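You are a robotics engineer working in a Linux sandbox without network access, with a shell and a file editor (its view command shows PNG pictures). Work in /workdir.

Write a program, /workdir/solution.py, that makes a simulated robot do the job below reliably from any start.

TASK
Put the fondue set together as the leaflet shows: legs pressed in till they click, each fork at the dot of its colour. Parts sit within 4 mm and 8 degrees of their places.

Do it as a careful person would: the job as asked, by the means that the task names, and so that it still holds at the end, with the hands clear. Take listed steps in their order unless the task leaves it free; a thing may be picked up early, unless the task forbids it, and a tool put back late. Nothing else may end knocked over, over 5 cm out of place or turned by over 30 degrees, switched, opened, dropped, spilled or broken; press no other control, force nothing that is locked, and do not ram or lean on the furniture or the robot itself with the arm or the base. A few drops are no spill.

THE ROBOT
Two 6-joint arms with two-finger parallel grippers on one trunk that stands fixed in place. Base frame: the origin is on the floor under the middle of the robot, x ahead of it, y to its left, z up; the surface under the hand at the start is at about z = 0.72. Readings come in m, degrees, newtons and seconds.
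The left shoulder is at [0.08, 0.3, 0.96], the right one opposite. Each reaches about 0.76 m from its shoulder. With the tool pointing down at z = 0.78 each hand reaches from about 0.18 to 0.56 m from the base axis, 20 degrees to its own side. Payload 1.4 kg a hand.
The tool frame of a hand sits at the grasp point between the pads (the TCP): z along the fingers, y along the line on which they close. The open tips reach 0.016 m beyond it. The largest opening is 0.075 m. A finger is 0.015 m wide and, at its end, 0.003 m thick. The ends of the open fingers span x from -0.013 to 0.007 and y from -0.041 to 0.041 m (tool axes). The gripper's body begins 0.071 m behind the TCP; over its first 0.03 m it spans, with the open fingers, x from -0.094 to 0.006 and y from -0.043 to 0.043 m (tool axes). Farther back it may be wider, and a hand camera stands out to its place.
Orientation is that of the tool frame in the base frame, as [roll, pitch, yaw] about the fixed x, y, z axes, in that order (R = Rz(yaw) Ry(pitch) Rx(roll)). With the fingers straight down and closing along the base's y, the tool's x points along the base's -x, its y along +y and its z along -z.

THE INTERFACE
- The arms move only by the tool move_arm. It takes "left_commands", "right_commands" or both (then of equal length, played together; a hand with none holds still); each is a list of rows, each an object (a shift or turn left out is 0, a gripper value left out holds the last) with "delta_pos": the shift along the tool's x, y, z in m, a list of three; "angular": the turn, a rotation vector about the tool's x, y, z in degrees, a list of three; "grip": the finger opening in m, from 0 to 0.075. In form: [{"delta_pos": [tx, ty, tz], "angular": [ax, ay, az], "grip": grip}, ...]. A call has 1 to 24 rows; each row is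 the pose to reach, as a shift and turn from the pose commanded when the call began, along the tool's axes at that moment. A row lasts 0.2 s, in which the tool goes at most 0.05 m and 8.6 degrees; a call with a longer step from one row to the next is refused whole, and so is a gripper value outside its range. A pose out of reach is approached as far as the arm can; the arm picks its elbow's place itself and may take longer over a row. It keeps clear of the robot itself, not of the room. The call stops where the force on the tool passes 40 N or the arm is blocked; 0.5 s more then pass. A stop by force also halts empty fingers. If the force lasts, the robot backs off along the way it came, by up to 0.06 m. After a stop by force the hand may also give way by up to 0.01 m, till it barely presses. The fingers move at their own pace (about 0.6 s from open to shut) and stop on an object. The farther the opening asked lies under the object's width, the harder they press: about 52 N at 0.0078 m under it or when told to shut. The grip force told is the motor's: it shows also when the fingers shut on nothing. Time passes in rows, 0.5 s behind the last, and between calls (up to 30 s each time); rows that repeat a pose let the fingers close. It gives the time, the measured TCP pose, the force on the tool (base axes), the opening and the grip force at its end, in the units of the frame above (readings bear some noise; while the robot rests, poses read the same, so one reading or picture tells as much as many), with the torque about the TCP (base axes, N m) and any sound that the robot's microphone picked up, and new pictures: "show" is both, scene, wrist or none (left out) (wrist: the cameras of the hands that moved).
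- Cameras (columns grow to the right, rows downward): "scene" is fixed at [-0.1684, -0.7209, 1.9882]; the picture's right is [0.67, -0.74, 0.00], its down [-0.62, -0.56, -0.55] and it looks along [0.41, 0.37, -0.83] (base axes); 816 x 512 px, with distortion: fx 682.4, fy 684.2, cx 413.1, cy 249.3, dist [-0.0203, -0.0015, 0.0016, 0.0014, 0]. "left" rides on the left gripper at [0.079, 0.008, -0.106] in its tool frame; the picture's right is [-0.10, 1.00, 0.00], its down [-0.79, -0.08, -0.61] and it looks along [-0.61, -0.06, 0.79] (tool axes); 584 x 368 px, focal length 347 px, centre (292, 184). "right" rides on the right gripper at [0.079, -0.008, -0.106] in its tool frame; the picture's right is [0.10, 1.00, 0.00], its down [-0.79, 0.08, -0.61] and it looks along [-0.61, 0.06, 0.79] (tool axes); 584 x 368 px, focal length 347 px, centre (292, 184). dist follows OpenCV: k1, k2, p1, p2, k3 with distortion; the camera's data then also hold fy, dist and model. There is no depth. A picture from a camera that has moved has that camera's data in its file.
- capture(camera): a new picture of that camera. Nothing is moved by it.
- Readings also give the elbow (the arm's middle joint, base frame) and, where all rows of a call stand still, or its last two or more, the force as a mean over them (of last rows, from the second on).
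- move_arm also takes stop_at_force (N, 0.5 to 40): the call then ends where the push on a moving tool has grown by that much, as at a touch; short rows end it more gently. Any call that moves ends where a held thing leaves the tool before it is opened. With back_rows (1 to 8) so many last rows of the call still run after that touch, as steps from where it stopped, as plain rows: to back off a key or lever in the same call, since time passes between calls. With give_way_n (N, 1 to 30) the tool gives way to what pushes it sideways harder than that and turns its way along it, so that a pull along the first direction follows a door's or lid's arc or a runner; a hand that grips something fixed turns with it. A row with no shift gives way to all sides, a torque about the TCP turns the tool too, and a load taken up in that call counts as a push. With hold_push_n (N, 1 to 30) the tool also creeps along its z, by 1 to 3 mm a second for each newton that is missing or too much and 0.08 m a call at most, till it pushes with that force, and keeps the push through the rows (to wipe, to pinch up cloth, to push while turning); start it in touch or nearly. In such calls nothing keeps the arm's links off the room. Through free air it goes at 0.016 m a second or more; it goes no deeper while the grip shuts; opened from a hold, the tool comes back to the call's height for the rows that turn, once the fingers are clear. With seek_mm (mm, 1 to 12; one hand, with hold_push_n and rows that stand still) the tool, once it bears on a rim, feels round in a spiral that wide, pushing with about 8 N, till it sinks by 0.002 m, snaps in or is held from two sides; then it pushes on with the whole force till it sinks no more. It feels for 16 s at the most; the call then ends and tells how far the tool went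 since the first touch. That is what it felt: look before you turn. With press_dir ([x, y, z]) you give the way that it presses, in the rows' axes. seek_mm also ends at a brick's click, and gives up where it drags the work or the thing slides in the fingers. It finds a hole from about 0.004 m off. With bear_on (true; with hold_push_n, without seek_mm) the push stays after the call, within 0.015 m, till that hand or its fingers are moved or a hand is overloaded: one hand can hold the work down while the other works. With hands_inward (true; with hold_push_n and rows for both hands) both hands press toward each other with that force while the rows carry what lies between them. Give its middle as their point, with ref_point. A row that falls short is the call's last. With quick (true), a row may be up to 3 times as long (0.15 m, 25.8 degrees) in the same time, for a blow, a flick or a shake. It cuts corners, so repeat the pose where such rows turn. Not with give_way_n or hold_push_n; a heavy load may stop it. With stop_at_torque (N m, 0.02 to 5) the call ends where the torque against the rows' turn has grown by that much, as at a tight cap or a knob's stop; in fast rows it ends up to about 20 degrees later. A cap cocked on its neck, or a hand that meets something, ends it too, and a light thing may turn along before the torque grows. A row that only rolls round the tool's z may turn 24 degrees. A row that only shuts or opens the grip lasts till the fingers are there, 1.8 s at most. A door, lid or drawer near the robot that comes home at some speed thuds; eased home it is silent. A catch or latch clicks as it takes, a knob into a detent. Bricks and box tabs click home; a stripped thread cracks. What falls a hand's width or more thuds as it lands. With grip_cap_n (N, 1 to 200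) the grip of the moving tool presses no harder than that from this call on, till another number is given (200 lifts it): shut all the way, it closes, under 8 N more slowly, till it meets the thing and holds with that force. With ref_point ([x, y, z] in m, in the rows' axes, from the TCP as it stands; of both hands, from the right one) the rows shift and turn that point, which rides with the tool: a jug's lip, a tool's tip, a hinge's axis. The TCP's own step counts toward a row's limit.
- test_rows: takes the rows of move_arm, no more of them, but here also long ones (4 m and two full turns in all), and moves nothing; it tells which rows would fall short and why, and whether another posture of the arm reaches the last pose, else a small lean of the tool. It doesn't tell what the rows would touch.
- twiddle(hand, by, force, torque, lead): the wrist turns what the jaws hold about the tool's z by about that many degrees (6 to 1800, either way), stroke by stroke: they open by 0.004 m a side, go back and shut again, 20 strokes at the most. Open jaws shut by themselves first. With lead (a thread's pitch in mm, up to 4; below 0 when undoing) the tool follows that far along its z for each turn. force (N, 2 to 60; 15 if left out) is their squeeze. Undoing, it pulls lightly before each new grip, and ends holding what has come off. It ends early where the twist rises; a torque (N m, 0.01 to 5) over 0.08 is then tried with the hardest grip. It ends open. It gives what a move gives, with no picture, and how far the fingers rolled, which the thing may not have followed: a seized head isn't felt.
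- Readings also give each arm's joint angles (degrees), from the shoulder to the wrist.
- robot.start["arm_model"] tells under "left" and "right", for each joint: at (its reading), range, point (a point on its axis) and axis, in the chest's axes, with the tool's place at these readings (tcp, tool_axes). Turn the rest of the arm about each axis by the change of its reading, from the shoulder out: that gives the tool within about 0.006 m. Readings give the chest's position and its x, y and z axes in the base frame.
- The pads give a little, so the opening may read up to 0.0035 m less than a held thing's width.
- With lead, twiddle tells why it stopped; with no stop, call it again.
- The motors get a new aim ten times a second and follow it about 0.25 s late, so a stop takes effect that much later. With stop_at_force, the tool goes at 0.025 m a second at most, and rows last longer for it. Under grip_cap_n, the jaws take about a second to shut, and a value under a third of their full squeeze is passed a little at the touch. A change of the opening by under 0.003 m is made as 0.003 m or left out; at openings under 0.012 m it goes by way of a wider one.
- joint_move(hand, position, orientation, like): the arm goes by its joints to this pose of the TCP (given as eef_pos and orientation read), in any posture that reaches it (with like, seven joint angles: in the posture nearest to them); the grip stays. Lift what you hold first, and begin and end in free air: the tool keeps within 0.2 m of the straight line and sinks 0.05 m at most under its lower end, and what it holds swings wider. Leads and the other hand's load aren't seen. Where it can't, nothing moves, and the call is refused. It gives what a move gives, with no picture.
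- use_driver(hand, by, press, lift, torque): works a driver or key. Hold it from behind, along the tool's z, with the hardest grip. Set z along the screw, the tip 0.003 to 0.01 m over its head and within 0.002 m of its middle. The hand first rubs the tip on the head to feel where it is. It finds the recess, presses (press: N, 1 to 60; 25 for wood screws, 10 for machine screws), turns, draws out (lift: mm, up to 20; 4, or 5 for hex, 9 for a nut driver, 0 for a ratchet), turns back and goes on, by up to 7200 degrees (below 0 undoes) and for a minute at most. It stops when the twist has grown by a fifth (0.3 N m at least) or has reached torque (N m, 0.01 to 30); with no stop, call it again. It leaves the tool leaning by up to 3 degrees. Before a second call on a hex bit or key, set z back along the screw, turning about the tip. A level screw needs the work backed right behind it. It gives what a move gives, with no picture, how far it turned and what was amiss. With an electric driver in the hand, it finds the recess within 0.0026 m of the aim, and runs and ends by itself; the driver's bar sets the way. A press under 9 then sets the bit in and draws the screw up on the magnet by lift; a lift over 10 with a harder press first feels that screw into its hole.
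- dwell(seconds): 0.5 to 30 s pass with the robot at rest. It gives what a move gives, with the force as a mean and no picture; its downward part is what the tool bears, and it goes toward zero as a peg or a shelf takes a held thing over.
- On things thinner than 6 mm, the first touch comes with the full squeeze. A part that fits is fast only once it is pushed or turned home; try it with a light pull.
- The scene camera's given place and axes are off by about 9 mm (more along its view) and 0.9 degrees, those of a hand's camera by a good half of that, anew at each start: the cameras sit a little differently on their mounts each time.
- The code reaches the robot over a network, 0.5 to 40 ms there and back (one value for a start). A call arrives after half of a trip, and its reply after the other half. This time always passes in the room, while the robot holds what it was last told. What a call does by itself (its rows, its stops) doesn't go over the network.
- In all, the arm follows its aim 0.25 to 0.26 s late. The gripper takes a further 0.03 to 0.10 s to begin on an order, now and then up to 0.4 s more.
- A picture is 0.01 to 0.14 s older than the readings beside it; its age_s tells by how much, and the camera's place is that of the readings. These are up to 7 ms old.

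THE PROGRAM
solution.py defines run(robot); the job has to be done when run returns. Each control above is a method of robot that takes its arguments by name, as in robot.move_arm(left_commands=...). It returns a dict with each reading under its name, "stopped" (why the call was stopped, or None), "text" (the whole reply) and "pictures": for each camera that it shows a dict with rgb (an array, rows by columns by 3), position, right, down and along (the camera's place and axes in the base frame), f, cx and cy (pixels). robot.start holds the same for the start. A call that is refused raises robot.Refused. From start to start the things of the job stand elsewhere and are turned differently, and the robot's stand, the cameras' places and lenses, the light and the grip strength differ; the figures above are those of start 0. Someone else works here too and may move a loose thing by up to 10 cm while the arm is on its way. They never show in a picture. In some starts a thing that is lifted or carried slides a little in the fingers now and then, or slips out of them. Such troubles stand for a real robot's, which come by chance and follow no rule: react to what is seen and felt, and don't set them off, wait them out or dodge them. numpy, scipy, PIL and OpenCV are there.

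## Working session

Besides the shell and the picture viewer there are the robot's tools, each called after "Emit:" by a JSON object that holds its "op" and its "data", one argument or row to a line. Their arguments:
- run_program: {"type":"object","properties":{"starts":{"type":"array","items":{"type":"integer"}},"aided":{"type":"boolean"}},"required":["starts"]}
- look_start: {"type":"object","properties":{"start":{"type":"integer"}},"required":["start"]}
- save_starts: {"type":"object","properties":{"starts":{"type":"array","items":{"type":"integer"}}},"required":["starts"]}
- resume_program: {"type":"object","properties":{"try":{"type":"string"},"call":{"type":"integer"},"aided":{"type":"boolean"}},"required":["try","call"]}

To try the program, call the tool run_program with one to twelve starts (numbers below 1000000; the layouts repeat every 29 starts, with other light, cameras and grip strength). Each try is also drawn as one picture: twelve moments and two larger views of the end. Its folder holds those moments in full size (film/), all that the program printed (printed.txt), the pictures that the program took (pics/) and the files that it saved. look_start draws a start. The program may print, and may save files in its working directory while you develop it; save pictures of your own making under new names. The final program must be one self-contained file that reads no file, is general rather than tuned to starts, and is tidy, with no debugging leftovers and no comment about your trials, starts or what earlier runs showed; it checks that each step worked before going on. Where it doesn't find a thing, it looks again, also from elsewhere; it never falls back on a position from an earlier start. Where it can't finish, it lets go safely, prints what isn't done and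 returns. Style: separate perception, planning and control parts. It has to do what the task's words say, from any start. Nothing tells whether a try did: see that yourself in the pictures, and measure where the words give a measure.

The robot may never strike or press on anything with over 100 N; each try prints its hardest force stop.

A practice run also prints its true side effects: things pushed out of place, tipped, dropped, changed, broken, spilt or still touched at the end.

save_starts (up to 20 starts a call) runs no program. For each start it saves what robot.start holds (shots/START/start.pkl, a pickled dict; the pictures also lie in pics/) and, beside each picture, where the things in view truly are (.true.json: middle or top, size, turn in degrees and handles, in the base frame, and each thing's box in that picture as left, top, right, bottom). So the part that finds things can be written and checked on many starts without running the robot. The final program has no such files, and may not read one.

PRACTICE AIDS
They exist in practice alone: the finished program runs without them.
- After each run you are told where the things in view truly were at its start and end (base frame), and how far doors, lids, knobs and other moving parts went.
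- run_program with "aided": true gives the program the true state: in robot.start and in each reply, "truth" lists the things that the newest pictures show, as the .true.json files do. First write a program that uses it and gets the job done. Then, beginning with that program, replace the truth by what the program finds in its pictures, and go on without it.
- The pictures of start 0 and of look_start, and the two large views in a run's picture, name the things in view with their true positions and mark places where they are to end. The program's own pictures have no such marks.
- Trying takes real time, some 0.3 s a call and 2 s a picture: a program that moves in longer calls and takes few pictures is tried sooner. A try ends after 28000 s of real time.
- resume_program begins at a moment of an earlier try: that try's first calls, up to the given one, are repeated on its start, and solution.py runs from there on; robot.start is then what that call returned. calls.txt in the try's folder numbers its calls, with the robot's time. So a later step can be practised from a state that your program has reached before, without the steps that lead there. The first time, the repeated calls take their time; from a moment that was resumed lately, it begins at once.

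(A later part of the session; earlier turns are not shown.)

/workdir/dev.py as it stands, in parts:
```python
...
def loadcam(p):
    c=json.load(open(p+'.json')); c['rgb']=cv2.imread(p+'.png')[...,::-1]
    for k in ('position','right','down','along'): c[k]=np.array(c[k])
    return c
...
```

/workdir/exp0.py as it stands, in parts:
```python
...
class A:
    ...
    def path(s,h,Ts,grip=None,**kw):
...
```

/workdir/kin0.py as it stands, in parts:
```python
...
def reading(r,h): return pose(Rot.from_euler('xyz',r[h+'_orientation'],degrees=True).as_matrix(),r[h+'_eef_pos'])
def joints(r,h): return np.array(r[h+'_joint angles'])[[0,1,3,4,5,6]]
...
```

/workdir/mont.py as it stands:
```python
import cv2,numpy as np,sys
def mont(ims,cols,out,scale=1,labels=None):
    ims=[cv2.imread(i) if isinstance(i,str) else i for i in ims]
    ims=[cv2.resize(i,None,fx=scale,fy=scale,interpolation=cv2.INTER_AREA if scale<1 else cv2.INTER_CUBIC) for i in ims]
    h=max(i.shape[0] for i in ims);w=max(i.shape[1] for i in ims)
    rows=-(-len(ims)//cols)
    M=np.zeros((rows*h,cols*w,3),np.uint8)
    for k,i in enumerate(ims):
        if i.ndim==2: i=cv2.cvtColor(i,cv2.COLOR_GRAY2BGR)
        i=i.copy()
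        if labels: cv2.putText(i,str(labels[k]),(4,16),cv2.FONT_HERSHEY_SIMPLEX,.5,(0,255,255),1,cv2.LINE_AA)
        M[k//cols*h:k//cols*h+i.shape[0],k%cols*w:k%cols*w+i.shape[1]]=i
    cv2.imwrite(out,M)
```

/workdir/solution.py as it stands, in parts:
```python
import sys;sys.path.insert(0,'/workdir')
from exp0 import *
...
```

```bash
cd /workdir; cat > src/a_geometry.py <<'E'
import re
from dataclasses import dataclass, field
from itertools import permutations, product

import cv2
import numpy as np
from scipy.spatial import ConvexHull
from scipy.spatial.transform import Rotation

# =============================================================================
# Geometry: poses are 4x4 matrices, lengths are in metres, angles in degrees
# =============================================================================

MM = 0.001
UP = np.array([0.0, 0.0, 1.0])


def turn(vector):
    """Rotation matrix of a rotation vector given in degrees."""
    return cv2.Rodrigues(np.radians(np.asarray(vector, float)))[0]


def turn_of(R):
    """Rotation vector, in degrees, of a rotation matrix."""
    return Rotation.from_matrix(R).as_rotvec(degrees=True)


def rot_x(angle):
    c, s = np.cos(np.radians(angle)), np.sin(np.radians(angle))
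    return np.array([[1, 0, 0], [0, c, -s], [0, s, c]])


def rot_y(angle):
    c, s = np.cos(np.radians(angle)), np.sin(np.radians(angle))
    return np.array([[c, 0, s], [0, 1, 0], [-s, 0, c]])


def rot_z(angle):
    c, s = np.cos(np.radians(angle)), np.sin(np.radians(angle))
    return np.array([[c, -s, 0], [s, c, 0], [0, 0, 1]])


def pose(R=None, p=(0, 0, 0)):
    T = np.eye(4)
    if R is not None:
        T[:3, :3] = R
    T[:3, 3] = p
    return T


def inverse(T):
    return pose(T[:3, :3].T, -T[:3, :3].T @ T[:3, 3])


def apply(T, points):
    return np.asarray(points) @ T[:3, :3].T + T[:3, 3]


def shifted(T, shift):
    return pose(T[:3, :3], T[:3, 3] + shift)


def raised(T, height):
    return shifted(T, UP * height)


def nudged(T, step):
    """T after a step: a shift and a turn (radians) about its origin, both in world axes."""
    return pose(cv2.Rodrigues(np.asarray(step[3:], float))[0] @ T[:3, :3], T[:3, 3] + step[:3])


def step_between(A, B):
    """The step that nudges A to B."""
    return np.r_[B[:3, 3] - A[:3, 3], np.radians(turn_of(B[:3, :3] @ A[:3, :3].T))]


def norm(v, axis=None):
    return np.linalg.norm(v, axis=axis)


def unit(v):
    return v / np.maximum(np.linalg.norm(v, axis=-1, keepdims=True), 1e-12)


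def wrap(angle, period=360.0):
    return (angle + period / 2) % period - period / 2


def bearing(v):
    return np.degrees(np.arctan2(v[1], v[0]))


def heading(angle):
    return np.array([np.cos(np.radians(angle)), np.sin(np.radians(angle)), 0.0])


def yaw_of(T):
    return bearing(T[:3, 0])


def tilt_of(T):
    return np.degrees(np.arccos(np.clip(T[2, 2], -1, 1)))


def align(a, b):
    """The least rotation that takes direction a to direction b."""
    a, b = unit(np.asarray(a, float)), unit(np.asarray(b, float))
    axis = np.cross(a, b)
    if norm(axis) < 1e-9:
        return np.eye(3) if a @ b > 0 else turn(180 * unit(np.cross(a, [0.3, 0.5, 0.8])))
    return turn(unit(axis) * np.degrees(np.arctan2(norm(axis), a @ b)))


class Shape:
    """A rigid body made of tubes and convex blocks, with the edges that a camera can see on it.

    The builder methods take millimetres; everything else is in metres.
    """

    def __init__(self):
        self.tubes, self.blocks, self.walls = [], [], []
        self.points, self.tangents = np.zeros((0, 3)), np.zeros((0, 3))
        self.spacing = np.zeros(0)

    def _edge(self, points, tangents, length):
        self.points = np.vstack([self.points, points])
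        self.tangents = np.vstack([self.tangents, tangents])
        self.spacing = np.r_[self.spacing, np.full(len(points), length / len(points))]
        return self

    def circle(self, z, r, at=(0, 0), frame=np.eye(4), arc=(0, 360)):
        span = np.radians(arc[1] - arc[0])
        count = 8 * int(np.clip(round(span * r / 18), 2, 12))
        a = np.radians(arc[0]) + span * (np.arange(count) + 0.5) / count
        points = np.c_[at[0] + r * np.cos(a), at[1] + r * np.sin(a), np.full(count, z)] * MM
        tangents = np.c_[-np.sin(a), np.cos(a), 0 * a]
        return self._edge(apply(frame, points), tangents @ frame[:3, :3].T, span * r * MM)

    def line(self, *corners, frame=np.eye(4)):
        corners = apply(frame, np.array(corners, float) * MM)
        for a, b in zip(corners, corners[1:]):
            count = 4 * int(np.clip(round(norm(b - a) / 0.012), 1, 10))
            along = (np.arange(count)[:, None] + 0.5) / count
            self._edge(a + (b - a) * along, np.tile(unit(b - a), (count, 1)), norm(b - a))
        return self

    def tube(self, z, r, hole=0, at=(0, 0), frame=np.eye(4), edges="TtBw"):
        """A cone or cylinder over the heights z. Edges: T/B outer top/bottom, t/b inner, w wall."""
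        r, hole = np.broadcast_to(r, 2), np.broadcast_to(hole, 2)
        for letter, height, radius in zip("BTbt", [*z, *z], [*r, *hole]):
            if letter in edges and radius > 0:
                self.circle(height, radius, at, frame)
        centred = frame @ pose(p=(at[0] * MM, at[1] * MM, 0))
        self.tubes.append((inverse(centred), np.r_[z, r, hole] * MM))
        if "w" in edges:
            self.walls.append((centred, np.r_[z, r] * MM))
        return self

    def block(self, corners, frame=np.eye(4)):
        corners = apply(frame, np.array(corners, float) * MM)
        planes = np.unique(ConvexHull(corners).equations.round(7), axis=0)
        self.blocks.append((planes, corners))
        return self

    def box(self, x, y, z, frame=np.eye(4), edges=True):
        corners = list(product(x, y, z))
        if edges:
            for i, bit in product(range(8), (1, 2, 4)):
                if not i & bit:
                    self.line(corners[i], corners[i | bit], frame=frame)
        return self.block(corners, frame)

    def outline(self, eye):
        """Edge points, their tangents and spacing, with the walls' outlines as seen from the eye."""
        points, tangents, spacing = [self.points], [self.tangents], [self.spacing]
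        for frame, (z0, z1, r0, r1) in self.walls:
            e = (eye - frame[:3, 3]) @ frame[:3, :3]
            cosine = (r0 + (r1 - r0) * (e[2] - z0) / (z1 - z0)) / max(np.hypot(e[0], e[1]), 1e-6)
            if abs(cosine) > 0.97:
                continue
            count = int(np.clip((z1 - z0) / 0.002, 3, 30))
            along = (np.arange(count)[:, None] + 0.5) / count
            for side in (1, -1):
                out = heading(bearing(e) + side * np.degrees(np.arccos(cosine)))
                a, b = apply(frame, [out * r0 + UP * z0, out * r1 + UP * z1])
                points.append(a + (b - a) * along)
                tangents.append(np.tile(unit(b - a), (count, 1)))
                spacing.append(np.full(count, (z1 - z0) / count))
        return np.vstack(points), np.vstack(tangents), np.concatenate(spacing)

    def hides(self, eye, points, grow=-0.3 * MM):
        """Which points lie behind this body, grown by a margin, as seen from the eye."""
        hidden = np.zeros(len(points), bool)
        for frame, (z0, z1, r0, r1, h0, h1) in self.tubes:
            p = apply(frame, points)
            d = apply(frame, eye) - p
            dz = np.where(np.abs(d[:, 2]) < 1e-9, 1e-9, d[:, 2])
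            ta, tb = (z0 - grow - p[:, 2]) / dz, (z1 + grow - p[:, 2]) / dz
            t0, t1 = np.maximum(np.minimum(ta, tb), 0), np.minimum(np.maximum(ta, tb), 1)
            slope = (r1 - r0) / (z1 - z0)
            r, dr = r0 + grow + slope * (p[:, 2] - z0), slope * dz
            a = d[:, 0] ** 2 + d[:, 1] ** 2 - dr ** 2
            b = p[:, 0] * d[:, 0] + p[:, 1] * d[:, 1] - r * dr
            t = np.array([t0, t1, np.clip(-b / np.where(np.abs(a) < 1e-12, 1e-12, a), t0, t1)])
            radial = np.hypot(p[:, 0] + t * d[:, 0], p[:, 1] + t * d[:, 1])
            hit = (t0 < t1) & (radial < r + t * dr).any(0)
            if h0 or h1:
                hit &= (radial > h0 - grow + (h1 - h0) * (p[:, 2] + t * dz - z0) / (z1 - z0)).any(0)
            hidden |= hit
        for planes, _ in self.blocks:
            outside = points @ planes[:, :3].T + planes[:, 3] - grow
            rate = (eye - points) @ planes[:, :3].T
            t = -outside / np.where(np.abs(rate) < 1e-12, 1e-12, rate)
            enter = np.where(rate <= -1e-12, t, 0).max(1, initial=0)
            leave = np.where(rate > -1e-12, t, 1).min(1, initial=1)
            hidden |= enter < leave
        return hidden

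    def distance(self, points):
        """Distance from each point to the body, below zero inside it."""
        best = np.full(len(points), np.inf)
        for frame, (z0, z1, r0, r1, h0, h1) in self.tubes:
            p = apply(frame, points)
            share = np.clip((p[:, 2] - z0) / (z1 - z0), 0, 1)
            radial = np.hypot(p[:, 0], p[:, 1])
            across = radial - r0 - (r1 - r0) * share
            if h0 or h1:
                across = np.maximum(across, h0 + (h1 - h0) * share - radial)
            along = np.maximum(z0 - p[:, 2], p[:, 2] - z1)
            outside = np.hypot(np.maximum(across, 0), np.maximum(along, 0))
            best = np.minimum(best, outside + np.minimum(np.maximum(across, along), 0))
        for planes, _ in self.blocks:
            outside = points @ planes[:, :3].T + planes[:, 3]
            worst = outside.max(1)
            if len(planes) == 6:
                worst = np.where(worst > 0, norm(np.maximum(outside, 0), axis=1), worst)
            best = np.minimum(best, worst)
        return best
E
cat > src/d_edges.py <<'E'
from a_geometry import *

# =============================================================================
# Perception: fitting shapes to the edges in pictures
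# =============================================================================

EDGE_STRENGTH = 0.045     # relative brightness change per pixel at which an edge counts half


class Body:
    """Something with a pose that a fit may change; a camera is one too."""

    def __init__(self, shape, T, name=""):
        self.shape, self.pose, self.name = shape, T, name


class View(Body):
    """One picture, with the camera's pose and the bodies that may block its sight."""

    def __init__(self, picture, T, screens=()):
        super().__init__(None, T, "camera")
        self.rgb = np.ascontiguousarray(picture["rgb"])
        self.f = picture["f"]
        self.centre = np.array([picture["cx"], picture["cy"]]) - 0.5
        self.size = np.array(self.rgb.shape[1::-1])
        self.screens = list(screens)      # (shape, pose in the camera's frame, margin)
        self._slopes = None

    @property
    def slopes(self):
        """Relative gradients along x and y of the brightness and of two colour contrasts."""
        if self._slopes is None:
            image = cv2.GaussianBlur(self.rgb.astype(np.float32), (0, 0), 0.7)
            level = cv2.GaussianBlur(image, (0, 0), 3) + 14
            mix = np.array([[1 / 3, 1 / 3, 1 / 3], [0.8, 0, -0.8], [-0.75, 1.5, -0.75]], np.float32)
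            self._slopes = [cv2.transform(cv2.Sobel(image, -1, *order) / (8 * level), mix)
                            for order in ((1, 0), (0, 1))]
        return self._slopes

    def project(self, points):
        """Pixels and depths of points in the world."""
        p = (np.asarray(points) - self.pose[:3, 3]) @ self.pose[:3, :3]
        depth = np.maximum(p[..., 2], 1e-3)
        return self.centre + self.f * p[..., :2] / depth[..., None], depth

    def inside(self, pixels, border=3):
        return np.all((pixels > border) & (pixels < self.size - 1 - border), axis=-1)

    def sees(self, points, bodies=()):
        """Which world points are in the picture, and hidden neither by a hand nor by the bodies."""
        pixels, depth = self.project(points)
        seen = self.inside(pixels) & (depth > 0.02)
        blockers = [(shape, self.pose @ T, margin) for shape, T, margin in self.screens]
        for shape, T, margin in blockers + [(b.shape, b.pose, -0.3 * MM) for b in bodies]:
            if seen.any():
                back = inverse(T)
                seen[seen] = ~shape.hides(apply(back, self.pose[:3, 3]), apply(back, points[seen]), margin)
        return seen

    def colours(self, points):
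        pixels = self.project(points)[0].astype(np.float32)
        return sample(self.rgb, pixels[None])[0].astype(float)


def sample(image, pixels):
    return cv2.remap(image, pixels.astype(np.float32), None, cv2.INTER_LINEAR, borderMode=cv2.BORDER_REPLICATE)


class Trace:
    """The edge points of one body that one view should show."""

    def __init__(self, view, body, others=(), keep=None):
        self.view, self.body = view, body
        points, tangents, spacing = body.shape.outline(apply(inverse(body.pose), view.pose[:3, 3]))
        seen = np.ones(len(points), bool) if keep is None else keep(points)
        seen[seen] = view.sees(apply(body.pose, points[seen]), [body, *(b for b in others if b is not body)])
        self.points, self.tangents, self.spacing = points[seen], tangents[seen], spacing[seen]

    def __len__(self):
        return len(self.points)

    def project(self):
        """Pixels, normals in the picture, and each point's share of the edge (1 for 3 pixels)."""
        world = apply(self.body.pose, self.points)
        pixels = self.view.project(world)[0]
        along = self.view.project(world + self.tangents @ self.body.pose[:3, :3].T * 1e-4)[0] - pixels
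        share = np.minimum(norm(along, axis=1) * self.spacing / 3e-4, 1.5)
        along = unit(along)
        return pixels, np.c_[-along[:, 1], along[:, 0]], share * self.view.inside(pixels)

    def match(self, reach):
        """For each point: how far off along its normal an edge lies, and how well that is supported."""
        pixels, normals, share = self.project()
        stride = 0.5 if reach < 2.5 else 1.0
        steps = np.arange(-np.ceil(2.5 * reach + 1), np.ceil(2.5 * reach + 1) + 0.1, stride)
        line = pixels[:, None] + steps[:, None] * normals[:, None]
        across, change = np.c_[normals[:, 1], -normals[:, 0]][:, None], 0
        gx, gy = self.view.slopes
        for k in (-1.2, 0, 1.2):
            at = line + k * across
            change = change + sample(gx, at) * normals[:, None, :1] + sample(gy, at) * normals[:, None, 1:]
        size = norm(change, axis=2) / 3
        before, here, after = size[:, :-2], size[:, 1:-1], size[:, 2:]
        bend = np.minimum(before - 2 * here + after, -1e-9)
        offsets = steps[1:-1] + stride * np.clip(0.5 * (before - after) / bend, -1, 1)
        strength = (here > before) * (here >= after) * here ** 2 / (here ** 2 + EDGE_STRENGTH ** 2)
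        belief = strength * np.exp(-0.5 * (offsets / reach) ** 2)
        odds = belief ** 2
        offset = (odds * offsets).sum(1) / (odds.sum(1) + 1e-12)
        return offset, belief.max(1), normals, share

    def support(self, reach=1.0):
        """How much of the expected edge is there (0 to 1), and how long the expected edge is."""
        if not len(self):
            return 0.0, 0.0
        _, belief, _, share = self.match(reach)
        return float(belief @ share / (share.sum() + 1e-9)), float(share.sum())

    def equations(self, reach):
        """Weighted offsets and how they change with a step of the body and of the camera."""
        offset, belief, normals, share = self.match(reach)
        view, world = self.view, apply(self.body.pose, self.points)
        p = (world - view.pose[:3, 3]) @ view.pose[:3, :3]
        local = np.c_[normals, -(normals * p[:, :2]).sum(1) / p[:, 2]] * (view.f / p[:, 2:])
        g = local @ view.pose[:3, :3].T
        weight = np.sqrt(share * belief) / (0.6 + 0.7 * reach)
        of_body = np.c_[g, np.cross(world - self.body.pose[:3, 3], g)]
        of_camera = -np.c_[g, np.cross(world - view.pose[:3, 3], g)]
        return offset * weight, of_body * weight[:, None], of_camera * weight[:, None]


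def spread(shift, angle):
    """Weights of a prior that allows this shift (mm) and turn (degrees), each one number or three."""
    return np.diag(1 / np.r_[np.broadcast_to(shift, 3) * MM, np.radians(np.broadcast_to(angle, 3))])


def fit(pairs, priors, others=(), reaches=(4, 2.5, 1.5, 1, 1)):
    """Moves the bodies and cameras that have a prior till the edges of (view, body) pairs match.

    priors maps each of them to (expected pose, weights). Returns each one's covariance.
    """
    slot = {body: slice(6 * i, 6 * i + 6) for i, body in enumerate(priors)}
    for n, reach in enumerate(reaches):
        if n in (0, len(reaches) // 2):
            traces = [t for t in (Trace(*pair[:2], others, *pair[2:]) for pair in pairs) if len(t)]
        for _ in range(2):
            H, b = np.zeros((6 * len(slot),) * 2), np.zeros(6 * len(slot))
            for body, (expected, weights) in priors.items():
                H[slot[body], slot[body]] += weights.T @ weights
                b[slot[body]] += weights.T @ weights @ step_between(body.pose, expected)
            for trace in traces:
                offset, *slopes = trace.equations(reach)
                parts = [(slot[k], J) for k, J in zip((trace.body, trace.view), slopes) if k in slot]
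                for i, J in parts:
                    b[i] += J.T @ offset
                    for j, K in parts:
                        H[i, j] += J.T @ K
            step = np.linalg.solve(H, b)
            for body, i in slot.items():
                body.pose = nudged(body.pose, step[i])
    covariance = np.linalg.inv(H)
    return {body: covariance[i, i] for body, i in slot.items()}
E
cat > tools.py <<'E'
import sys;sys.path.insert(0,'/workdir/src');sys.path.insert(0,'/workdir')
from d_edges import *
import pickle,glob,json
from mont import mont
np.set_printoptions(precision=2,suppress=True,linewidth=170)
def campose(p):
    R=np.c_[p['right'],p['down'],p['along']];u,_,v=np.linalg.svd(R);return pose(u@v,p['position'])
def draw(view,bodies,others=(),s=2,crop=None,gam=.65,flip=True):
    im=(255*(view.rgb[...,::-1]/255.)**gam).astype(np.uint8)
    im=cv2.resize(im,None,fx=s,fy=s,interpolation=cv2.INTER_CUBIC)
    allp=[]
    for b in bodies:
        t=Trace(view,b,list(others)+list(bodies))
        if not len(t): continue
        px=t.project()[0];_,bel,_,_=t.match(1.0);allp.append(px)
        for p,w in zip(px,bel):
            cv2.circle(im,tuple(((p+.5)*s*16-8).astype(int)),int(16*(.5 if s<3 else .9)),(0,255,0) if w>.3 else (255,0,255),-1,cv2.LINE_AA,4)
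    if crop and allp:
        c=((allp[0].min(0)+allp[0].max(0))/2*s).astype(int);w,h=crop
        x=int(np.clip(c[0]-w//2,0,im.shape[1]-w));y=int(np.clip(c[1]-h//2,0,im.shape[0]-h));im=im[y:y+h,x:x+w]
    return np.ascontiguousarray(im[::-1,::-1]) if flip else im
def shapefit(build,params,free,items,reach=1.0,priors=None,iters=4,sig=3.0,others=lambda it:()):
    """items: list of (view, body, movable(Body), (prior pose, weights), builder kwargs). Schur-solves shape params + one pose per item."""
    p0=dict(params)
    for it in range(iters):
        n=len(free);H=np.eye(n)/sig**2;b=np.array([(p0[k]-params[k])/sig**2 for k in free]);keep=[];cache={}
        for view,body,mov,pr,kw in items:
            key=repr(kw)
            if key not in cache: cache[key]=[build(params,**kw)]+[build(dict(params,**{k:params[k]+1e-4}),**kw) for k in free]
            S=cache[key];body.shape=S[0]
            eye=apply(inverse(body.pose),view.pose[:3,3])
            P,Tn,sp=S[0].outline(eye);seen=view.sees(apply(body.pose,P),[body,*others(view)])
            if seen.sum()<5: continue
            t=Trace(view,body,others(view));off,Jb,Jc=t.equations(reach)
            Jp=np.zeros((len(off),n))
            for j in range(n):
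                P2=S[j+1].outline(eye)[0]
                if len(P2)==len(P): Jp[:,j]=(((P2-P)[seen]@body.pose[:3,:3].T)*Jb[:,:3]).sum(1)/1e-4
            J=Jb if mov is body else Jc
            keep.append((mov,pr,J,Jp,off))
        groups={}
        for mov,pr,J,Jp,off in keep: groups.setdefault(mov,[pr,[],[],[]]);g=groups[mov];g[1].append(J);g[2].append(Jp);g[3].append(off)
        back=[]
        for mov,(pr,J,Jp,off) in groups.items():
            J,Jp,off=np.vstack(J),np.vstack(Jp),np.concatenate(off);W=pr[1].T@pr[1]
            A=np.linalg.inv(J.T@J+W);c=J.T@off+W@step_between(mov.pose,pr[0]);B=J.T@Jp
            H+=Jp.T@Jp-B.T@A@B;b+=Jp.T@off-B.T@A@c;back.append((mov,A,B,c))
        d=np.linalg.solve(H,b)
        for k,x in zip(free,d): params[k]+=x
        for mov,A,B,c in back: mov.pose=nudged(mov.pose,A@(c-B@d))
    sd=np.sqrt(np.diag(np.linalg.inv(H)))
    return ' '.join(f'{k}={params[k]:.2f}({s:.2f})' for k,s in zip(free,sd))
def shift_search(view,body,R=30,others=()):
    t=Trace(view,body,others);px,nm,sh=t.project();gx,gy=view.slopes
    ks=np.arange(-R,R+1);acc=np.zeros((len(ks),)*2,np.float32)
    E=[]
    for k in range(12):
        a=np.pi*k/12;m=norm(gx*np.cos(a)+gy*np.sin(a),axis=2);tot=np.sqrt((gx**2+gy**2).sum(2))
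        E.append(np.pad(cv2.GaussianBlur((m/(tot+1e-6))**8*tot**2/(tot**2+.045**2),(0,0),1.5),R+1))
    for p,n,w in zip(px,nm,sh):
        k=int(round(np.arctan2(n[1],n[0])/np.pi*12))%12;x,y=np.round(p).astype(int)+1
        acc+=w*E[k][y:y+2*R+1,x:x+2*R+1]
    j,i=np.unravel_index(acc.argmax(),acc.shape);return np.array([ks[i],ks[j]])
E
cat > fit_finger.py <<'E'
from tools import *
MOUNT={'left':pose(turn([-28.47,-31.38,91.81]),[.0794,.0081,-.106]),'right':pose(turn([-30.58,-27.78,81.12]),[.079,-.0078,-.106])}
def build(p,gap):
    S=Shape()
    for s in (1,-1):
        f=lambda x,y,z:(x,s*(gap/2+y),z)
        tip=f(p['tx'],0,16);far=f(p['fx'],0,p['fz']);far2=f(p['gx'],0,p['gz']);far3=f(p['hx'],0,p['hz'])
        S.line(tip,far,far2,far3)
        S.line(f(p['tx'],p['t0'],15),f(p['bx'],p['t1'],p['z1']),f(p['bx'],p['t2'],p['z2']),f(p['bx'],p['t3'],-61))
        S.line(f(p['tx'],0,16),f(p['tx'],p['t0'],16))
        S.line(f(p['px'],0,-52),f(p['px']-12,0,-52))
        S.block([tip,f(p['fx'],0,p['fz']),f(p['gx'],0,p['gz']),f(p['hx'],0,p['hz']),f(p['bx'],0,-52),f(p['bx']-1,2,5),f(p['bx']-1,10,-52)])
    S.box((-90,7),(-70,70),(-75,-62.5),edges=False)
    return S
P=dict(tx=6,fx=-3,fz=15,gx=-15,gz=4,hx=-40,hz=-35,bx=6.5,t0=3,t1=8,z1=-8,t2=23.5,z2=-48,t3=24.5,px=6)
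if __name__=='__main__':
  items=[];ims=[]
  for run in ('005_start0','005_start29'):
    L=pickle.load(open(f'runs/{run}/log.pkl','rb'))
    hand=Body(None,inverse(MOUNT['left'])@pose(p=[.004,-.0057,-.007] if run[-2:]=='t0' else [0,0,0]));
    class Sh(Body):
        def __init__(s,h): s.h=h;s.shape=None
        pose=property(lambda s:s.h.pose,lambda s,v:setattr(s.h,'pose',v))
    its=[]
    for h,r,p in L[36:41]:
        v=View(p,np.eye(4));its.append((v,hand,hand,(hand.pose.copy(),spread(6,.5)),dict(gap=r['left_finger_gap']*1000)))
    hand.shape=build(P,45);d=shift_search(its[2][0],hand);print(d);hand.pose=shifted(hand.pose,[d[0]/347*.11,d[1]/347*.11,0])
    items+=its
  for reach in (4,3,2): shapefit(build,P,['px'],items,reach,sig=.01)
  for reach in (4,3,2,1.5,1): print(shapefit(build,P,list(P),items,reach))
  for it in (items[0],items[4],items[5],items[8]):
    it[1].shape=build(P,**it[4]);ims.append(draw(it[0],[it[1]],s=1.5,flip=False,gam=.5)[190:]);print((MOUNT['left']@it[1].pose)[:3,3]*1000,turn_of((MOUNT['left']@it[1].pose)[:3,:3]))
  mont(ims,2,'v/a.png')
E
python3 fit_finger.py
```

```text
[-2  4]
[-16 -14]
tx=8.11(1.42) fx=-2.78(1.65) fz=17.80(0.91) gx=-15.68(1.92) gz=4.32(2.23) hx=-41.29(1.99) hz=-34.14(2.60) bx=6.87(1.41) t0=2.35(0.27) t1=7.56(0.39) z1=-8.30(1.10) t2=24.25(0.27) z2=-48.57(0.67) t3=24.36(0.28) px=6.00(3.00)
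tx=9.13(1.38) fx=-1.59(1.47) fz=20.55(0.57) gx=-16.06(1.86) gz=5.20(2.15) hx=-42.07(1.96) hz=-33.62(2.59) bx=6.57(1.38) t0=2.24(0.21) t1=7.65(0.30) z1=-6.16(0.83) t2=24.64(0.22) z2=-47.22(0.49) t3=24.44(0.24) px=6.00(3.00)
tx=9.20(1.36) fx=-0.86(1.40) fz=21.18(0.43) gx=-15.59(1.74) gz=6.34(1.83) hx=-42.40(1.95) hz=-33.39(2.58) bx=6.41(1.36) t0=2.21(0.16) t1=7.57(0.23) z1=-5.63(0.62) t2=24.68(0.17) z2=-47.28(0.38) t3=24.45(0.19) px=6.00(3.00)
tx=9.25(1.35) fx=-0.62(1.38) fz=21.32(0.37) gx=-14.99(1.67) gz=7.28(1.61) hx=-42.62(1.95) hz=-33.25(2.57) bx=6.51(1.35) t0=2.21(0.14) t1=7.53(0.19) z1=-5.83(0.53) t2=24.62(0.15) z2=-47.92(0.34) t3=24.28(0.17) px=6.00(3.00)
tx=9.32(1.35) fx=-0.60(1.36) fz=21.04(0.32) gx=-14.61(1.58) gz=7.67(1.36) hx=-42.58(1.95) hz=-33.27(2.56) bx=6.71(1.34) t0=2.15(0.12) t1=7.54(0.16) z1=-6.31(0.44) t2=24.60(0.14) z2=-48.52(0.30) t3=24.23(0.15) px=6.00(3.00)
[  3.98  -6.07 -12.31] [-0.51 -0.68 -0.05]
[  3.98  -6.07 -12.31] [-0.51 -0.68 -0.05]
[ 2.84 -6.79  0.8 ] [-0.46 -0.75 -0.68]
[ 2.84 -6.79  0.8 ] [-0.46 -0.75 -0.68]
```

View /workdir/v/a.png

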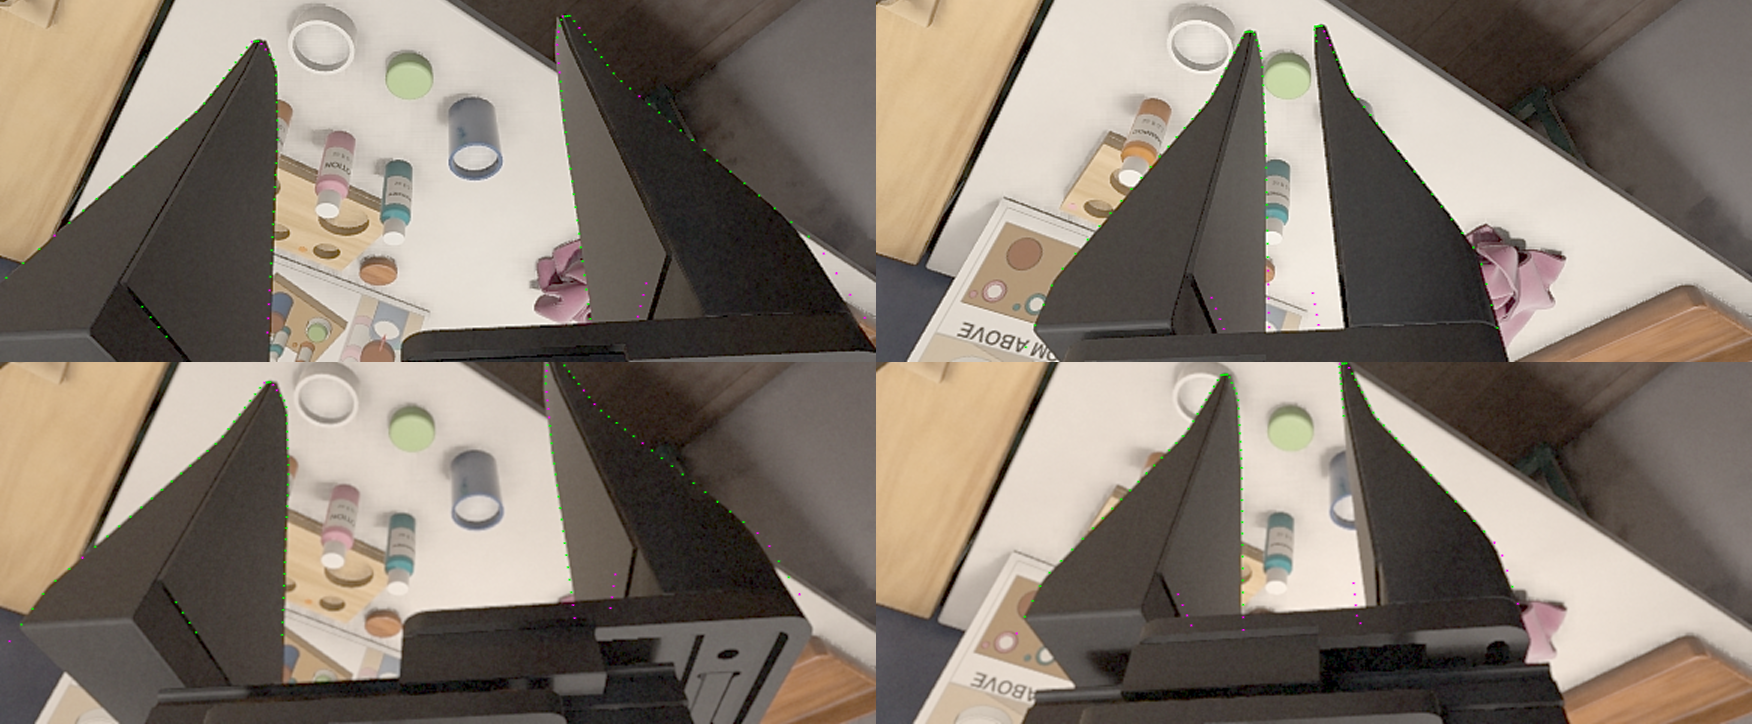

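```bash
cd /workdir; python3 - <<'E'
s=open('src/d_edges.py').read()
s=s.replace("""        self._slopes = None

    @property
    def slopes""","""        self._slopes = self._energy = None

    @property
    def slopes""")
s=s.replace('''    def project(self, points):
        """Pixels and depths''','''    @property
    def energy(self):
        """One map for each edge direction: high near such an edge, about zero in clutter."""
        if self._energy is None:
            gx, gy = self.slopes
            xx, xy, yy = (gx * gx).sum(2), (gx * gy).sum(2), (gy * gy).sum(2)
            total = xx + yy + 1e-12
            strength = total / (total + EDGE_STRENGTH ** 2)
            maps = []
            for angle in np.pi * np.arange(DIRECTIONS) / DIRECTIONS:
                c, s = np.float32(np.cos(angle)), np.float32(np.sin(angle))
                part = ((c * c * xx + 2 * c * s * xy + s * s * yy) / total) ** 2
                maps.append(cv2.GaussianBlur(part * part * strength, (0, 0), 1.3))
            maps = np.array(maps)
            self._energy = np.pad(maps - maps.mean(0), ((0, 0), (1, 1), (1, 1)))
        return self._energy

    def project(self, points):
        """Pixels and depths''')
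s=s.replace('''    def equations(self''','''    def scan(self, shifts, most=120):
        """The edge energy that the body would collect after each of these shifts in the world."""
        _, normals, share = self.project()
        pick = slice(None, None, max(1, len(self) // most))
        bins = np.round(np.arctan2(normals[pick, 1], normals[pick, 0]) / np.pi * DIRECTIONS).astype(int) % DIRECTIONS
        view = self.view
        points = ((apply(self.body.pose, self.points[pick]) - view.pose[:3, 3]) @ view.pose[:3, :3]).astype(np.float32)
        x, y, z = (points[:, k] + (shifts @ view.pose[:3, k]).astype(np.float32)[:, None] for k in range(3))
        scale = np.float32(view.f) / np.maximum(z, np.float32(0.01))
        u, v = (np.clip(w * scale + np.float32(c + 1.5), 0, n + 1).astype(np.int32)
                for w, c, n in zip((x, y), view.centre, view.size))
        return view.energy[bins, v, u] @ share[pick] * (share.sum() / (share[pick].sum() + 1e-9))

    def equations(self''')
s=s.replace('''def spread(''','''def lattice(reach, step, axes=np.eye(3)):
    """Shifts on a grid that reaches so far along each of the axes."""
    ticks = [np.arange(-np.floor(r / s + 1e-6), np.floor(r / s + 1e-6) + 1) * s
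             for r, s in zip(np.broadcast_to(reach, 3), np.broadcast_to(step, 3))]
    return np.stack(np.meshgrid(*ticks, indexing="ij"), -1).reshape(-1, 3) @ np.transpose(axes)


def spread(''')
s=s.replace("counts half\n","counts half\nDIRECTIONS = 12\n")
open('src/d_edges.py','w').write(s)
E
cat > fit_finger2.py <<'E'
from fit_finger import *
import time
def build(p,gap):
    S=Shape()
    for s in (1,-1):
        f=lambda x,y,z:(x,s*(gap/2+y),z)
        S.line(f(p['tx'],0,p['tz']),f(p['fx'],0,p['fz']),f(p['gx'],0,p['gz']),f(p['hx'],0,p['hz']))
        S.line(f(p['tx'],0,p['tz']),f(p['tx'],p['t0'],p['tz']),f(p['bx'],p['t1'],p['z1']),f(p['cx'],p['t2'],p['z2']))
        S.block([f(p['tx']-2,0,p['tz']-1),f(p['fx'],0,p['fz']-1),f(p['gx'],0,p['gz']-1),f(p['hx'],0,p['hz']-1),f(3,0,-57),f(3,2,5),f(3,15,-57)])
    S.box((-90,7),(-70,70),(-80,-65),edges=False)
    return S
P=dict(tx=8,tz=11,fx=-2,fz=16,gx=-16,gz=2.7,hx=-44,hz=-38.3,bx=5.5,cx=5.5,t0=2.2,t1=7.5,z1=-11.3,t2=24.6,z2=-53.5)
items=[];hands=[]
sets=[(h,[(pickle.load(open(f'shots/{s}/start.pkl','rb'))['pictures'][h],75)]) for s in range(40) for h in MOUNT]
for run in ('005_start0','005_start29'):
    L=pickle.load(open(f'runs/{run}/log.pkl','rb'));sets.append(('left',[(p,r['left_finger_gap']*1000) for h,r,p in L[36:41]]))
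L=pickle.load(open(f'runs/006_start17/log.pkl','rb'));sets.append(('right',[(p,r['right_finger_gap']*1000) for h,r,p in L if r['tag']=='own' or r['tag']=='cover']))
t0=time.time()
for h,pics in sets:
    hand=Body(None,inverse(MOUNT[h]));G=lattice(.012,[.0012,.001,.0012],hand.pose[:3,:3]);sc=0;its=[]
    for p,gap in pics:
        v=View(p,np.eye(4));hand.shape=build(P,gap);sc=sc+Trace(v,hand).scan(G);v._energy=None
        its.append((v,hand,hand,(hand.pose.copy(),spread(6,.5)),dict(gap=round(gap,1))))
    hand.pose=shifted(hand.pose,G[sc.argmax()]);items+=its;hands.append((h,hand))
print(time.time()-t0)
for reach in (2,1.5): shapefit(build,P,['gz'],items,reach,sig=.01,iters=2)
for reach in (2,1.5,1,1): print(shapefit(build,P,list(P),items,reach,iters=2))
for side in MOUNT:
    E=np.array([np.r_[(MOUNT[h]@b.pose)[:3,3]*1000,turn_of((MOUNT[h]@b.pose)[:3,:3])] for h,b in hands if h==side]);print(side,E.mean(0),E.std(0),abs(E).max(0))
print(E[:12])
sup=[]
for it in items: it[1].shape=build(P,**it[4]);sup.append(Trace(it[0],it[1]).support()[0])
print(np.sort(sup))
E
python3 fit_finger2.py
```

```text
9.037688255310059
tx=5.67(0.59) tz=14.70(0.62) fx=-4.23(0.62) fz=15.59(0.61) gx=-16.39(0.75) gz=2.84(0.87) hx=-43.39(1.72) hz=-38.70(2.53) bx=6.62(0.60) cx=8.19(0.62) t0=2.52(0.07) t1=6.70(0.10) z1=-12.89(0.65) t2=22.27(1.10) z2=-54.30(2.80)
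tx=5.55(0.59) tz=15.02(0.61) fx=-4.95(0.61) fz=15.29(0.61) gx=-17.08(0.75) gz=1.81(0.89) hx=-43.34(1.71) hz=-38.73(2.54) bx=6.82(0.60) cx=8.46(0.62) t0=2.61(0.06) t1=6.61(0.09) z1=-13.10(0.64) t2=22.08(1.09) z2=-54.36(2.81)
tx=5.46(0.59) tz=15.06(0.61) fx=-5.05(0.60) fz=15.20(0.61) gx=-17.23(0.70) gz=1.58(0.80) hx=-43.34(1.70) hz=-38.73(2.54) bx=6.92(0.59) cx=8.65(0.61) t0=2.63(0.05) t1=6.54(0.07) z1=-13.40(0.63) t2=21.86(1.08) z2=-54.44(2.81)
tx=5.45(0.59) tz=15.06(0.61) fx=-5.07(0.60) fz=15.17(0.61) gx=-17.28(0.70) gz=1.50(0.80) hx=-43.33(1.70) hz=-38.74(2.54) bx=6.99(0.59) cx=8.73(0.61) t0=2.64(0.05) t1=6.49(0.07) z1=-13.51(0.63) t2=21.76(1.07) z2=-54.47(2.81)
left [ 0.26  0.15  0.07  0.   -0.03 -0.27] [4.26 3.82 4.68 0.27 0.31 0.19] [8.79 8.9  9.14 0.62 0.64 0.66]
right [-0.26 -0.49 -0.12 -0.03  0.03  0.17] [3.74 3.65 4.78 0.23 0.31 0.19] [ 8.17  8.56 10.78  0.61  0.94  0.65]
[[-5.03  8.56  2.11 -0.11 -0.1  -0.01]
 [ 3.63 -6.07 -7.09  0.48  0.55  0.12]
 [ 2.03 -3.98 -2.69 -0.12 -0.1   0.21]
 [-1.69 -4.24  1.24 -0.07  0.32  0.27]
 [-2.28  5.13 -7.99 -0.04  0.04  0.22]
 [ 1.22 -3.41  2.15  0.2   0.44 -0.04]
 [-1.02  0.86 -4.66 -0.19 -0.13  0.27]
 [ 3.17 -1.21  0.63  0.43  0.04 -0.04]
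 [ 1.34 -1.82 -2.86 -0.08  0.22  0.04]
 [ 0.81  3.77 -2.58 -0.22  0.04  0.65]
 [-2.82  1.93 -0.59 -0.19 -0.4   0.01]
 [-5.73  1.15  7.38  0.16  0.15  0.42]]
[0.61 0.63 0.66 0.67 0.68 0.69 0.75 0.75 0.76 0.8  0.8  0.81 0.81 0.84 0.86 0.88 0.89 0.89 0.9  0.9  0.9  0.91 0.91 0.91 0.91 0.91 0.91 0.92 0.92 0.92 0.92 0.92 0.92
 0.92 0.92 0.92 0.92 0.92 0.93 0.93 0.93 0.93 0.93 0.93 0.93 0.93 0.93 0.93 0.93 0.93 0.93 0.93 0.94 0.94 0.94 0.94 0.94 0.94 0.94 0.94 0.94 0.94 0.94 0.94 0.94 0.94
 0.94 0.95 0.95 0.95 0.95 0.95 0.95 0.95 0.95 0.95 0.95 0.95 0.95 0.95 0.95 0.95 0.96 0.96 0.96 0.96 0.96 0.96 0.96 0.96 0.96 0.97 0.97 0.97 0.97 0.97 0.97 0.97 0.97]
```

```bash
cd /workdir; cat > fit_base.py <<'E'
from tools import *
from kin0 import reading,joints
MOUNT={'left':pose(turn([-28.47,-31.38,91.81]),[.0794,.0081,-.106]),'right':pose(turn([-30.58,-27.78,81.12]),[.079,-.0078,-.106])}
def finger_edges(gap):
    S=Shape()
    for s in (1,-1):
        f=lambda x,y,z:(x,s*(gap/2+y),z)
        S.line(f(5.5,0,15.4),f(-5,0,15.5),f(-17.3,0,1.8),f(-43.3,0,-38.4))
        S.line(f(5.5,0,15.4),f(5.5,2.6,15.4),f(7,6.5,-13.2),f(8.7,21.8,-54.2))
        S.block([f(3.5,0,14),f(-5,0,14),f(-17,0,1),f(-43,0,-39),f(3,0,-57),f(3,2,5),f(3,15,-57)])
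    return S.box((-90,7),(-70,70),(-80,-65),edges=False)
def screen(gap):
    S=Shape()
    for s in (1,-1):
        f=lambda x,y,z:(x,s*(gap/2+y),z)
        S.block([f(5.5,0,15.6),f(-5,0,15.6),f(5.5,2.6,15.6),f(-17.3,0,1.8),f(7,6.5,-13.2),f(7,0,-13.2),f(-27,0,-13.2)])
        S.block([f(7,6.5,-13.2),f(7,0,-13.2),f(-27,0,-13.2),f(8.7,22,-54.2),f(9,24,-66),f(9,0,-66),f(-62,0,-66),f(-62,15,-66)])
    return S.box((-94,10),(-gap/2-26,gap/2+26),(-100,-64),edges=False)
def mount(h,pics):
    hand=Body(None,inverse(MOUNT[h]));G=lattice(.013,[.0012,.001,.0012],hand.pose[:3,:3]);p0=hand.pose.copy()
    vs=[(View(p,np.eye(4)),gap) for p,gap in pics[:6]];hand.shape=finger_edges(vs[0][1])
    hand.pose=shifted(hand.pose,G[sum(Trace(v,hand).scan(G) for v,g in vs if abs(g-vs[0][1])<1).argmax()])
    fit([(v,hand) for v,g in vs if abs(g-vs[0][1])<1],{hand:(p0,spread(5,.35))},reaches=(2,1.5,1,1))
    return inverse(hand.pose)
def load(run):
    L=pickle.load(open(f'runs/{run}/log.pkl','rb'));out=[]
    M={h:mount(h,[(p,r[h+'_finger_gap']*1000) for hh,r,p in L if hh==h]) for h in MOUNT if any(l[0]==h for l in L)}
    for h,r,p in L:
        if h=='scene': continue
        T=campose(p)@inverse(MOUNT[h]);T=reading(r,h)
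        v=View(p,T@M[h],[(screen(r[h+'_finger_gap']*1000),inverse(M[h]),1.2*MM)]);v.read=T;v.h=h;v.q=joints(r,h);v.M=M[h];v.tag=r.get('tag');v.run=run;out.append(v)
    return out
def build(p):
    S=Shape();hb=p['hb'];X,Y,c=p['X'],p['Y'],p['c']
    for z in (hb,):
        for s in (1,-1):
            S.line((s*X,-Y+c,z),(s*X,Y-c,z)).line((-X+c,s*Y,z),(X-c,s*Y,z))
    for s in (1,-1): S.line((s*143,-Y+c,0),(s*143,Y-c,0)).line((-X+c,s*148,0),(X-c,s*148,0))
    S.box((-X,X),(-Y,Y),(0,hb),edges=False)
    S.tube((hb,hb+p['ch']),p['cro'],p['cri'],(p['cx'],0),edges='TtBb')
    for x in (p['ux0'],p['ux1']):
        for s in (1,-1): S.tube((hb,hb+p['uh']),p['uro'],p['uri'],(x,s*p['uy']),edges='TtBb')
    for a in (0,120,240): S.tube((hb,hb+p['sh']),p['sro'],p['sri'],(p['cx']+p['sr']*np.cos(np.radians(a)),p['sr']*np.sin(np.radians(a))))
    S.box((p['rx0'],p['rx1']),(-p['ry'],p['ry']),(p['rz0'],p['rz1']))
    for s in (1,-1): S.box((p['px0'],p['px1']),sorted((s*p['py0'],s*p['py1'])),(hb,p['rz0']))
    for k in range(6):
        y=(k-2.5)*p['pitch'];S.circle(p['rz1'],p['hr'],(p['hx'],y)).circle(p['rz1']+p['dz'],p['dr'],(p['dx'],y))
    return S
P=dict(hb=18,X=143,Y=148,c=20,ch=4,cro=30,cri=27,cx=-20,ux0=-20,ux1=-105,uy=113,uh=3,uro=27,uri=24,sh=12,sro=10,sri=5.5,sr=72,rx0=106,rx1=136,ry=124,rz0=128,rz1=140,px0=111,px1=131,py0=110,py1=122,pitch=36,hr=4,hx=123,dr=4.5,dx=112,dz=0.2)
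def coarse(v,body,reach=.03):
    best=None;T0=v.pose.copy()
    for roll in (-4,-2,0,2,4):
        v.pose=T0@pose(rot_z(roll));t=Trace(v,body)
        if len(t)<10: return 0
        G=lattice([reach,reach,.012],[.0015,.0015,.006],v.pose[:3,:3]);s=t.scan(G)
        if best is None or s.max()>best[0]: best=(s.max(),shifted(v.pose,-G[s.argmax()]))
    v.pose=best[1];v._energy=None
    fit([(v,body)],{v:(T0,spread(10,4))},reaches=(5,4,3,2,1.5,1))
    return Trace(v,body).support()
if __name__=='__main__':
    items=[];S=build(P)
    for run,xy in (('005_start0',(.385,-.11)),('005_start29',(.385,-.11)),('006_start17',(.435,-.11))):
        b=Body(S,pose(p=[*xy,.729]))
        for v in load(run):
            T0=v.pose.copy();sup=coarse(v,b)
            if sup and sup[1]>200: items.append((v,b,v,(T0,spread(10,4)),{}))
    print(np.array([Trace(it[0],it[1]).support()[0] for it in items]))
    for reach in (3,2,1.5,1): print(shapefit(build,P,[k for k in P if k not in('c','rz1','Y')],items,reach,iters=3))
    sup=np.array([Trace(it[0],it[1]).support()[0] for it in items]);print(sup)
    for it in items: it[0]._slopes=None
    pickle.dump((P,items),open('base_fit.pkl','wb'))
    mont([draw(it[0],[it[1]],s=1.5) for it in (items[1],items[20],items[-20],items[-12])],2,'v/a.png')
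E
time python3 fit_base.py
```

```text
[0.69 0.64 0.71 0.52 0.69 0.68 0.67 0.68 0.74 0.71 0.72 0.58 0.37 0.7  0.68 0.7  0.57 0.71 0.71 0.68 0.66 0.71 0.71 0.67 0.72 0.7  0.72 0.7  0.72 0.71 0.69 0.71 0.7
 0.72 0.67 0.65 0.64 0.61 0.68 0.49 0.65 0.65 0.63 0.63 0.72 0.68 0.69 0.62 0.31 0.66 0.64 0.69 0.43 0.69 0.69 0.67 0.63 0.67 0.69 0.63 0.69 0.67 0.7  0.67 0.68 0.69
 0.66 0.67 0.66 0.67 0.66 0.62 0.62 0.52 0.56 0.59 0.62 0.59 0.79 0.65 0.68 0.73 0.62 0.82 0.75 0.66 0.71 0.72 0.69 0.37 0.55 0.43 0.7  0.68 0.75 0.67 0.65 0.67 0.67
 0.6  0.63 0.56 0.65 0.57 0.62 0.65 0.61 0.56 0.59 0.63 0.51 0.56 0.66 0.55 0.58]
hb=18.00(3.00) X=142.70(0.06) ch=3.07(0.06) cro=29.88(0.04) cri=28.01(0.04) cx=-17.91(0.06) ux0=-19.40(0.06) ux1=-104.84(0.06) uy=113.58(0.03) uh=2.73(0.04) uro=26.38(0.02) uri=24.25(0.02) sh=12.00(3.00) sro=9.61(0.03) sri=6.78(0.06) sr=70.07(0.05) rx0=107.32(0.11) rx1=135.42(0.12) ry=125.61(0.09) rz0=128.29(0.07) px0=111.80(0.09) px1=130.52(0.13) py0=111.85(0.05) py1=123.24(0.05) pitch=36.26(0.04) hr=3.94(0.07) hx=124.33(0.14) dr=5.15(0.06) dx=113.08(0.16) dz=0.26(0.09)
hb=18.00(3.00) X=142.71(0.04) ch=3.60(0.05) cro=30.55(0.03) cri=27.52(0.03) cx=-17.51(0.04) ux0=-19.40(0.04) ux1=-104.93(0.04) uy=113.61(0.03) uh=3.26(0.03) uro=26.77(0.02) uri=23.74(0.02) sh=12.00(3.00) sro=10.01(0.03) sri=7.54(0.04) sr=69.32(0.03) rx0=107.41(0.08) rx1=135.63(0.09) ry=125.76(0.07) rz0=128.45(0.05) px0=111.92(0.07) px1=130.62(0.10) py0=112.02(0.04) py1=123.37(0.04) pitch=36.30(0.03) hr=4.03(0.05) hx=124.54(0.11) dr=5.13(0.05) dx=113.23(0.12) dz=0.25(0.07)
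hb=18.00(3.00) X=142.69(0.03) ch=4.43(0.04) cro=30.94(0.02) cri=27.40(0.02) cx=-17.29(0.04) ux0=-19.44(0.04) ux1=-104.97(0.04) uy=113.61(0.02) uh=3.64(0.03) uro=26.88(0.01) uri=23.61(0.01) sh=12.00(3.00) sro=10.47(0.02) sri=7.86(0.03) sr=68.88(0.03) rx0=107.42(0.07) rx1=135.67(0.08) ry=125.85(0.05) rz0=128.49(0.04) px0=112.01(0.06) px1=130.67(0.08) py0=112.09(0.03) py1=123.45(0.03) pitch=36.33(0.03) hr=4.04(0.04) hx=124.60(0.09) dr=5.10(0.04) dx=113.23(0.10) dz=0.28(0.06)
hb=18.00(3.00) X=142.66(0.03) ch=4.91(0.03) cro=30.92(0.02) cri=27.49(0.02) cx=-17.26(0.03) ux0=-19.43(0.03) ux1=-104.96(0.03) uy=113.66(0.02) uh=3.98(0.02) uro=26.86(0.01) uri=23.65(0.01) sh=12.00(3.00) sro=10.68(0.02) sri=8.02(0.03) sr=68.66(0.02) rx0=107.45(0.06) rx1=135.68(0.06) ry=125.84(0.04) rz0=128.53(0.03) px0=112.11(0.05) px1=130.66(0.07) py0=112.10(0.03) py1=123.50(0.03) pitch=36.32(0.02) hr=4.04(0.04) hx=124.69(0.07) dr=5.03(0.03) dx=113.21(0.09) dz=0.32(0.05)
[0.85 0.86 0.85 0.58 0.81 0.84 0.81 0.8  0.85 0.8  0.84 0.64 0.38 0.84 0.81 0.82 0.65 0.84 0.82 0.84 0.81 0.81 0.81 0.83 0.78 0.82 0.82 0.82 0.81 0.81 0.79 0.84 0.83
 0.83 0.84 0.85 0.82 0.86 0.84 0.55 0.79 0.8  0.76 0.74 0.84 0.78 0.78 0.84 0.32 0.83 0.76 0.79 0.5  0.81 0.78 0.81 0.76 0.76 0.78 0.79 0.75 0.79 0.79 0.78 0.79 0.8
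 0.75 0.82 0.78 0.76 0.8  0.8  0.8  0.78 0.72 0.72 0.73 0.67 0.85 0.72 0.84 0.83 0.71 0.88 0.84 0.76 0.75 0.79 0.78 0.38 0.83 0.46 0.77 0.75 0.8  0.81 0.77 0.73 0.8
 0.78 0.77 0.58 0.79 0.75 0.79 0.79 0.78 0.71 0.78 0.8  0.55 0.66 0.78 0.67 0.74]
real	1m42.573s
user	2m0.809s
sys	0m2.321s
```

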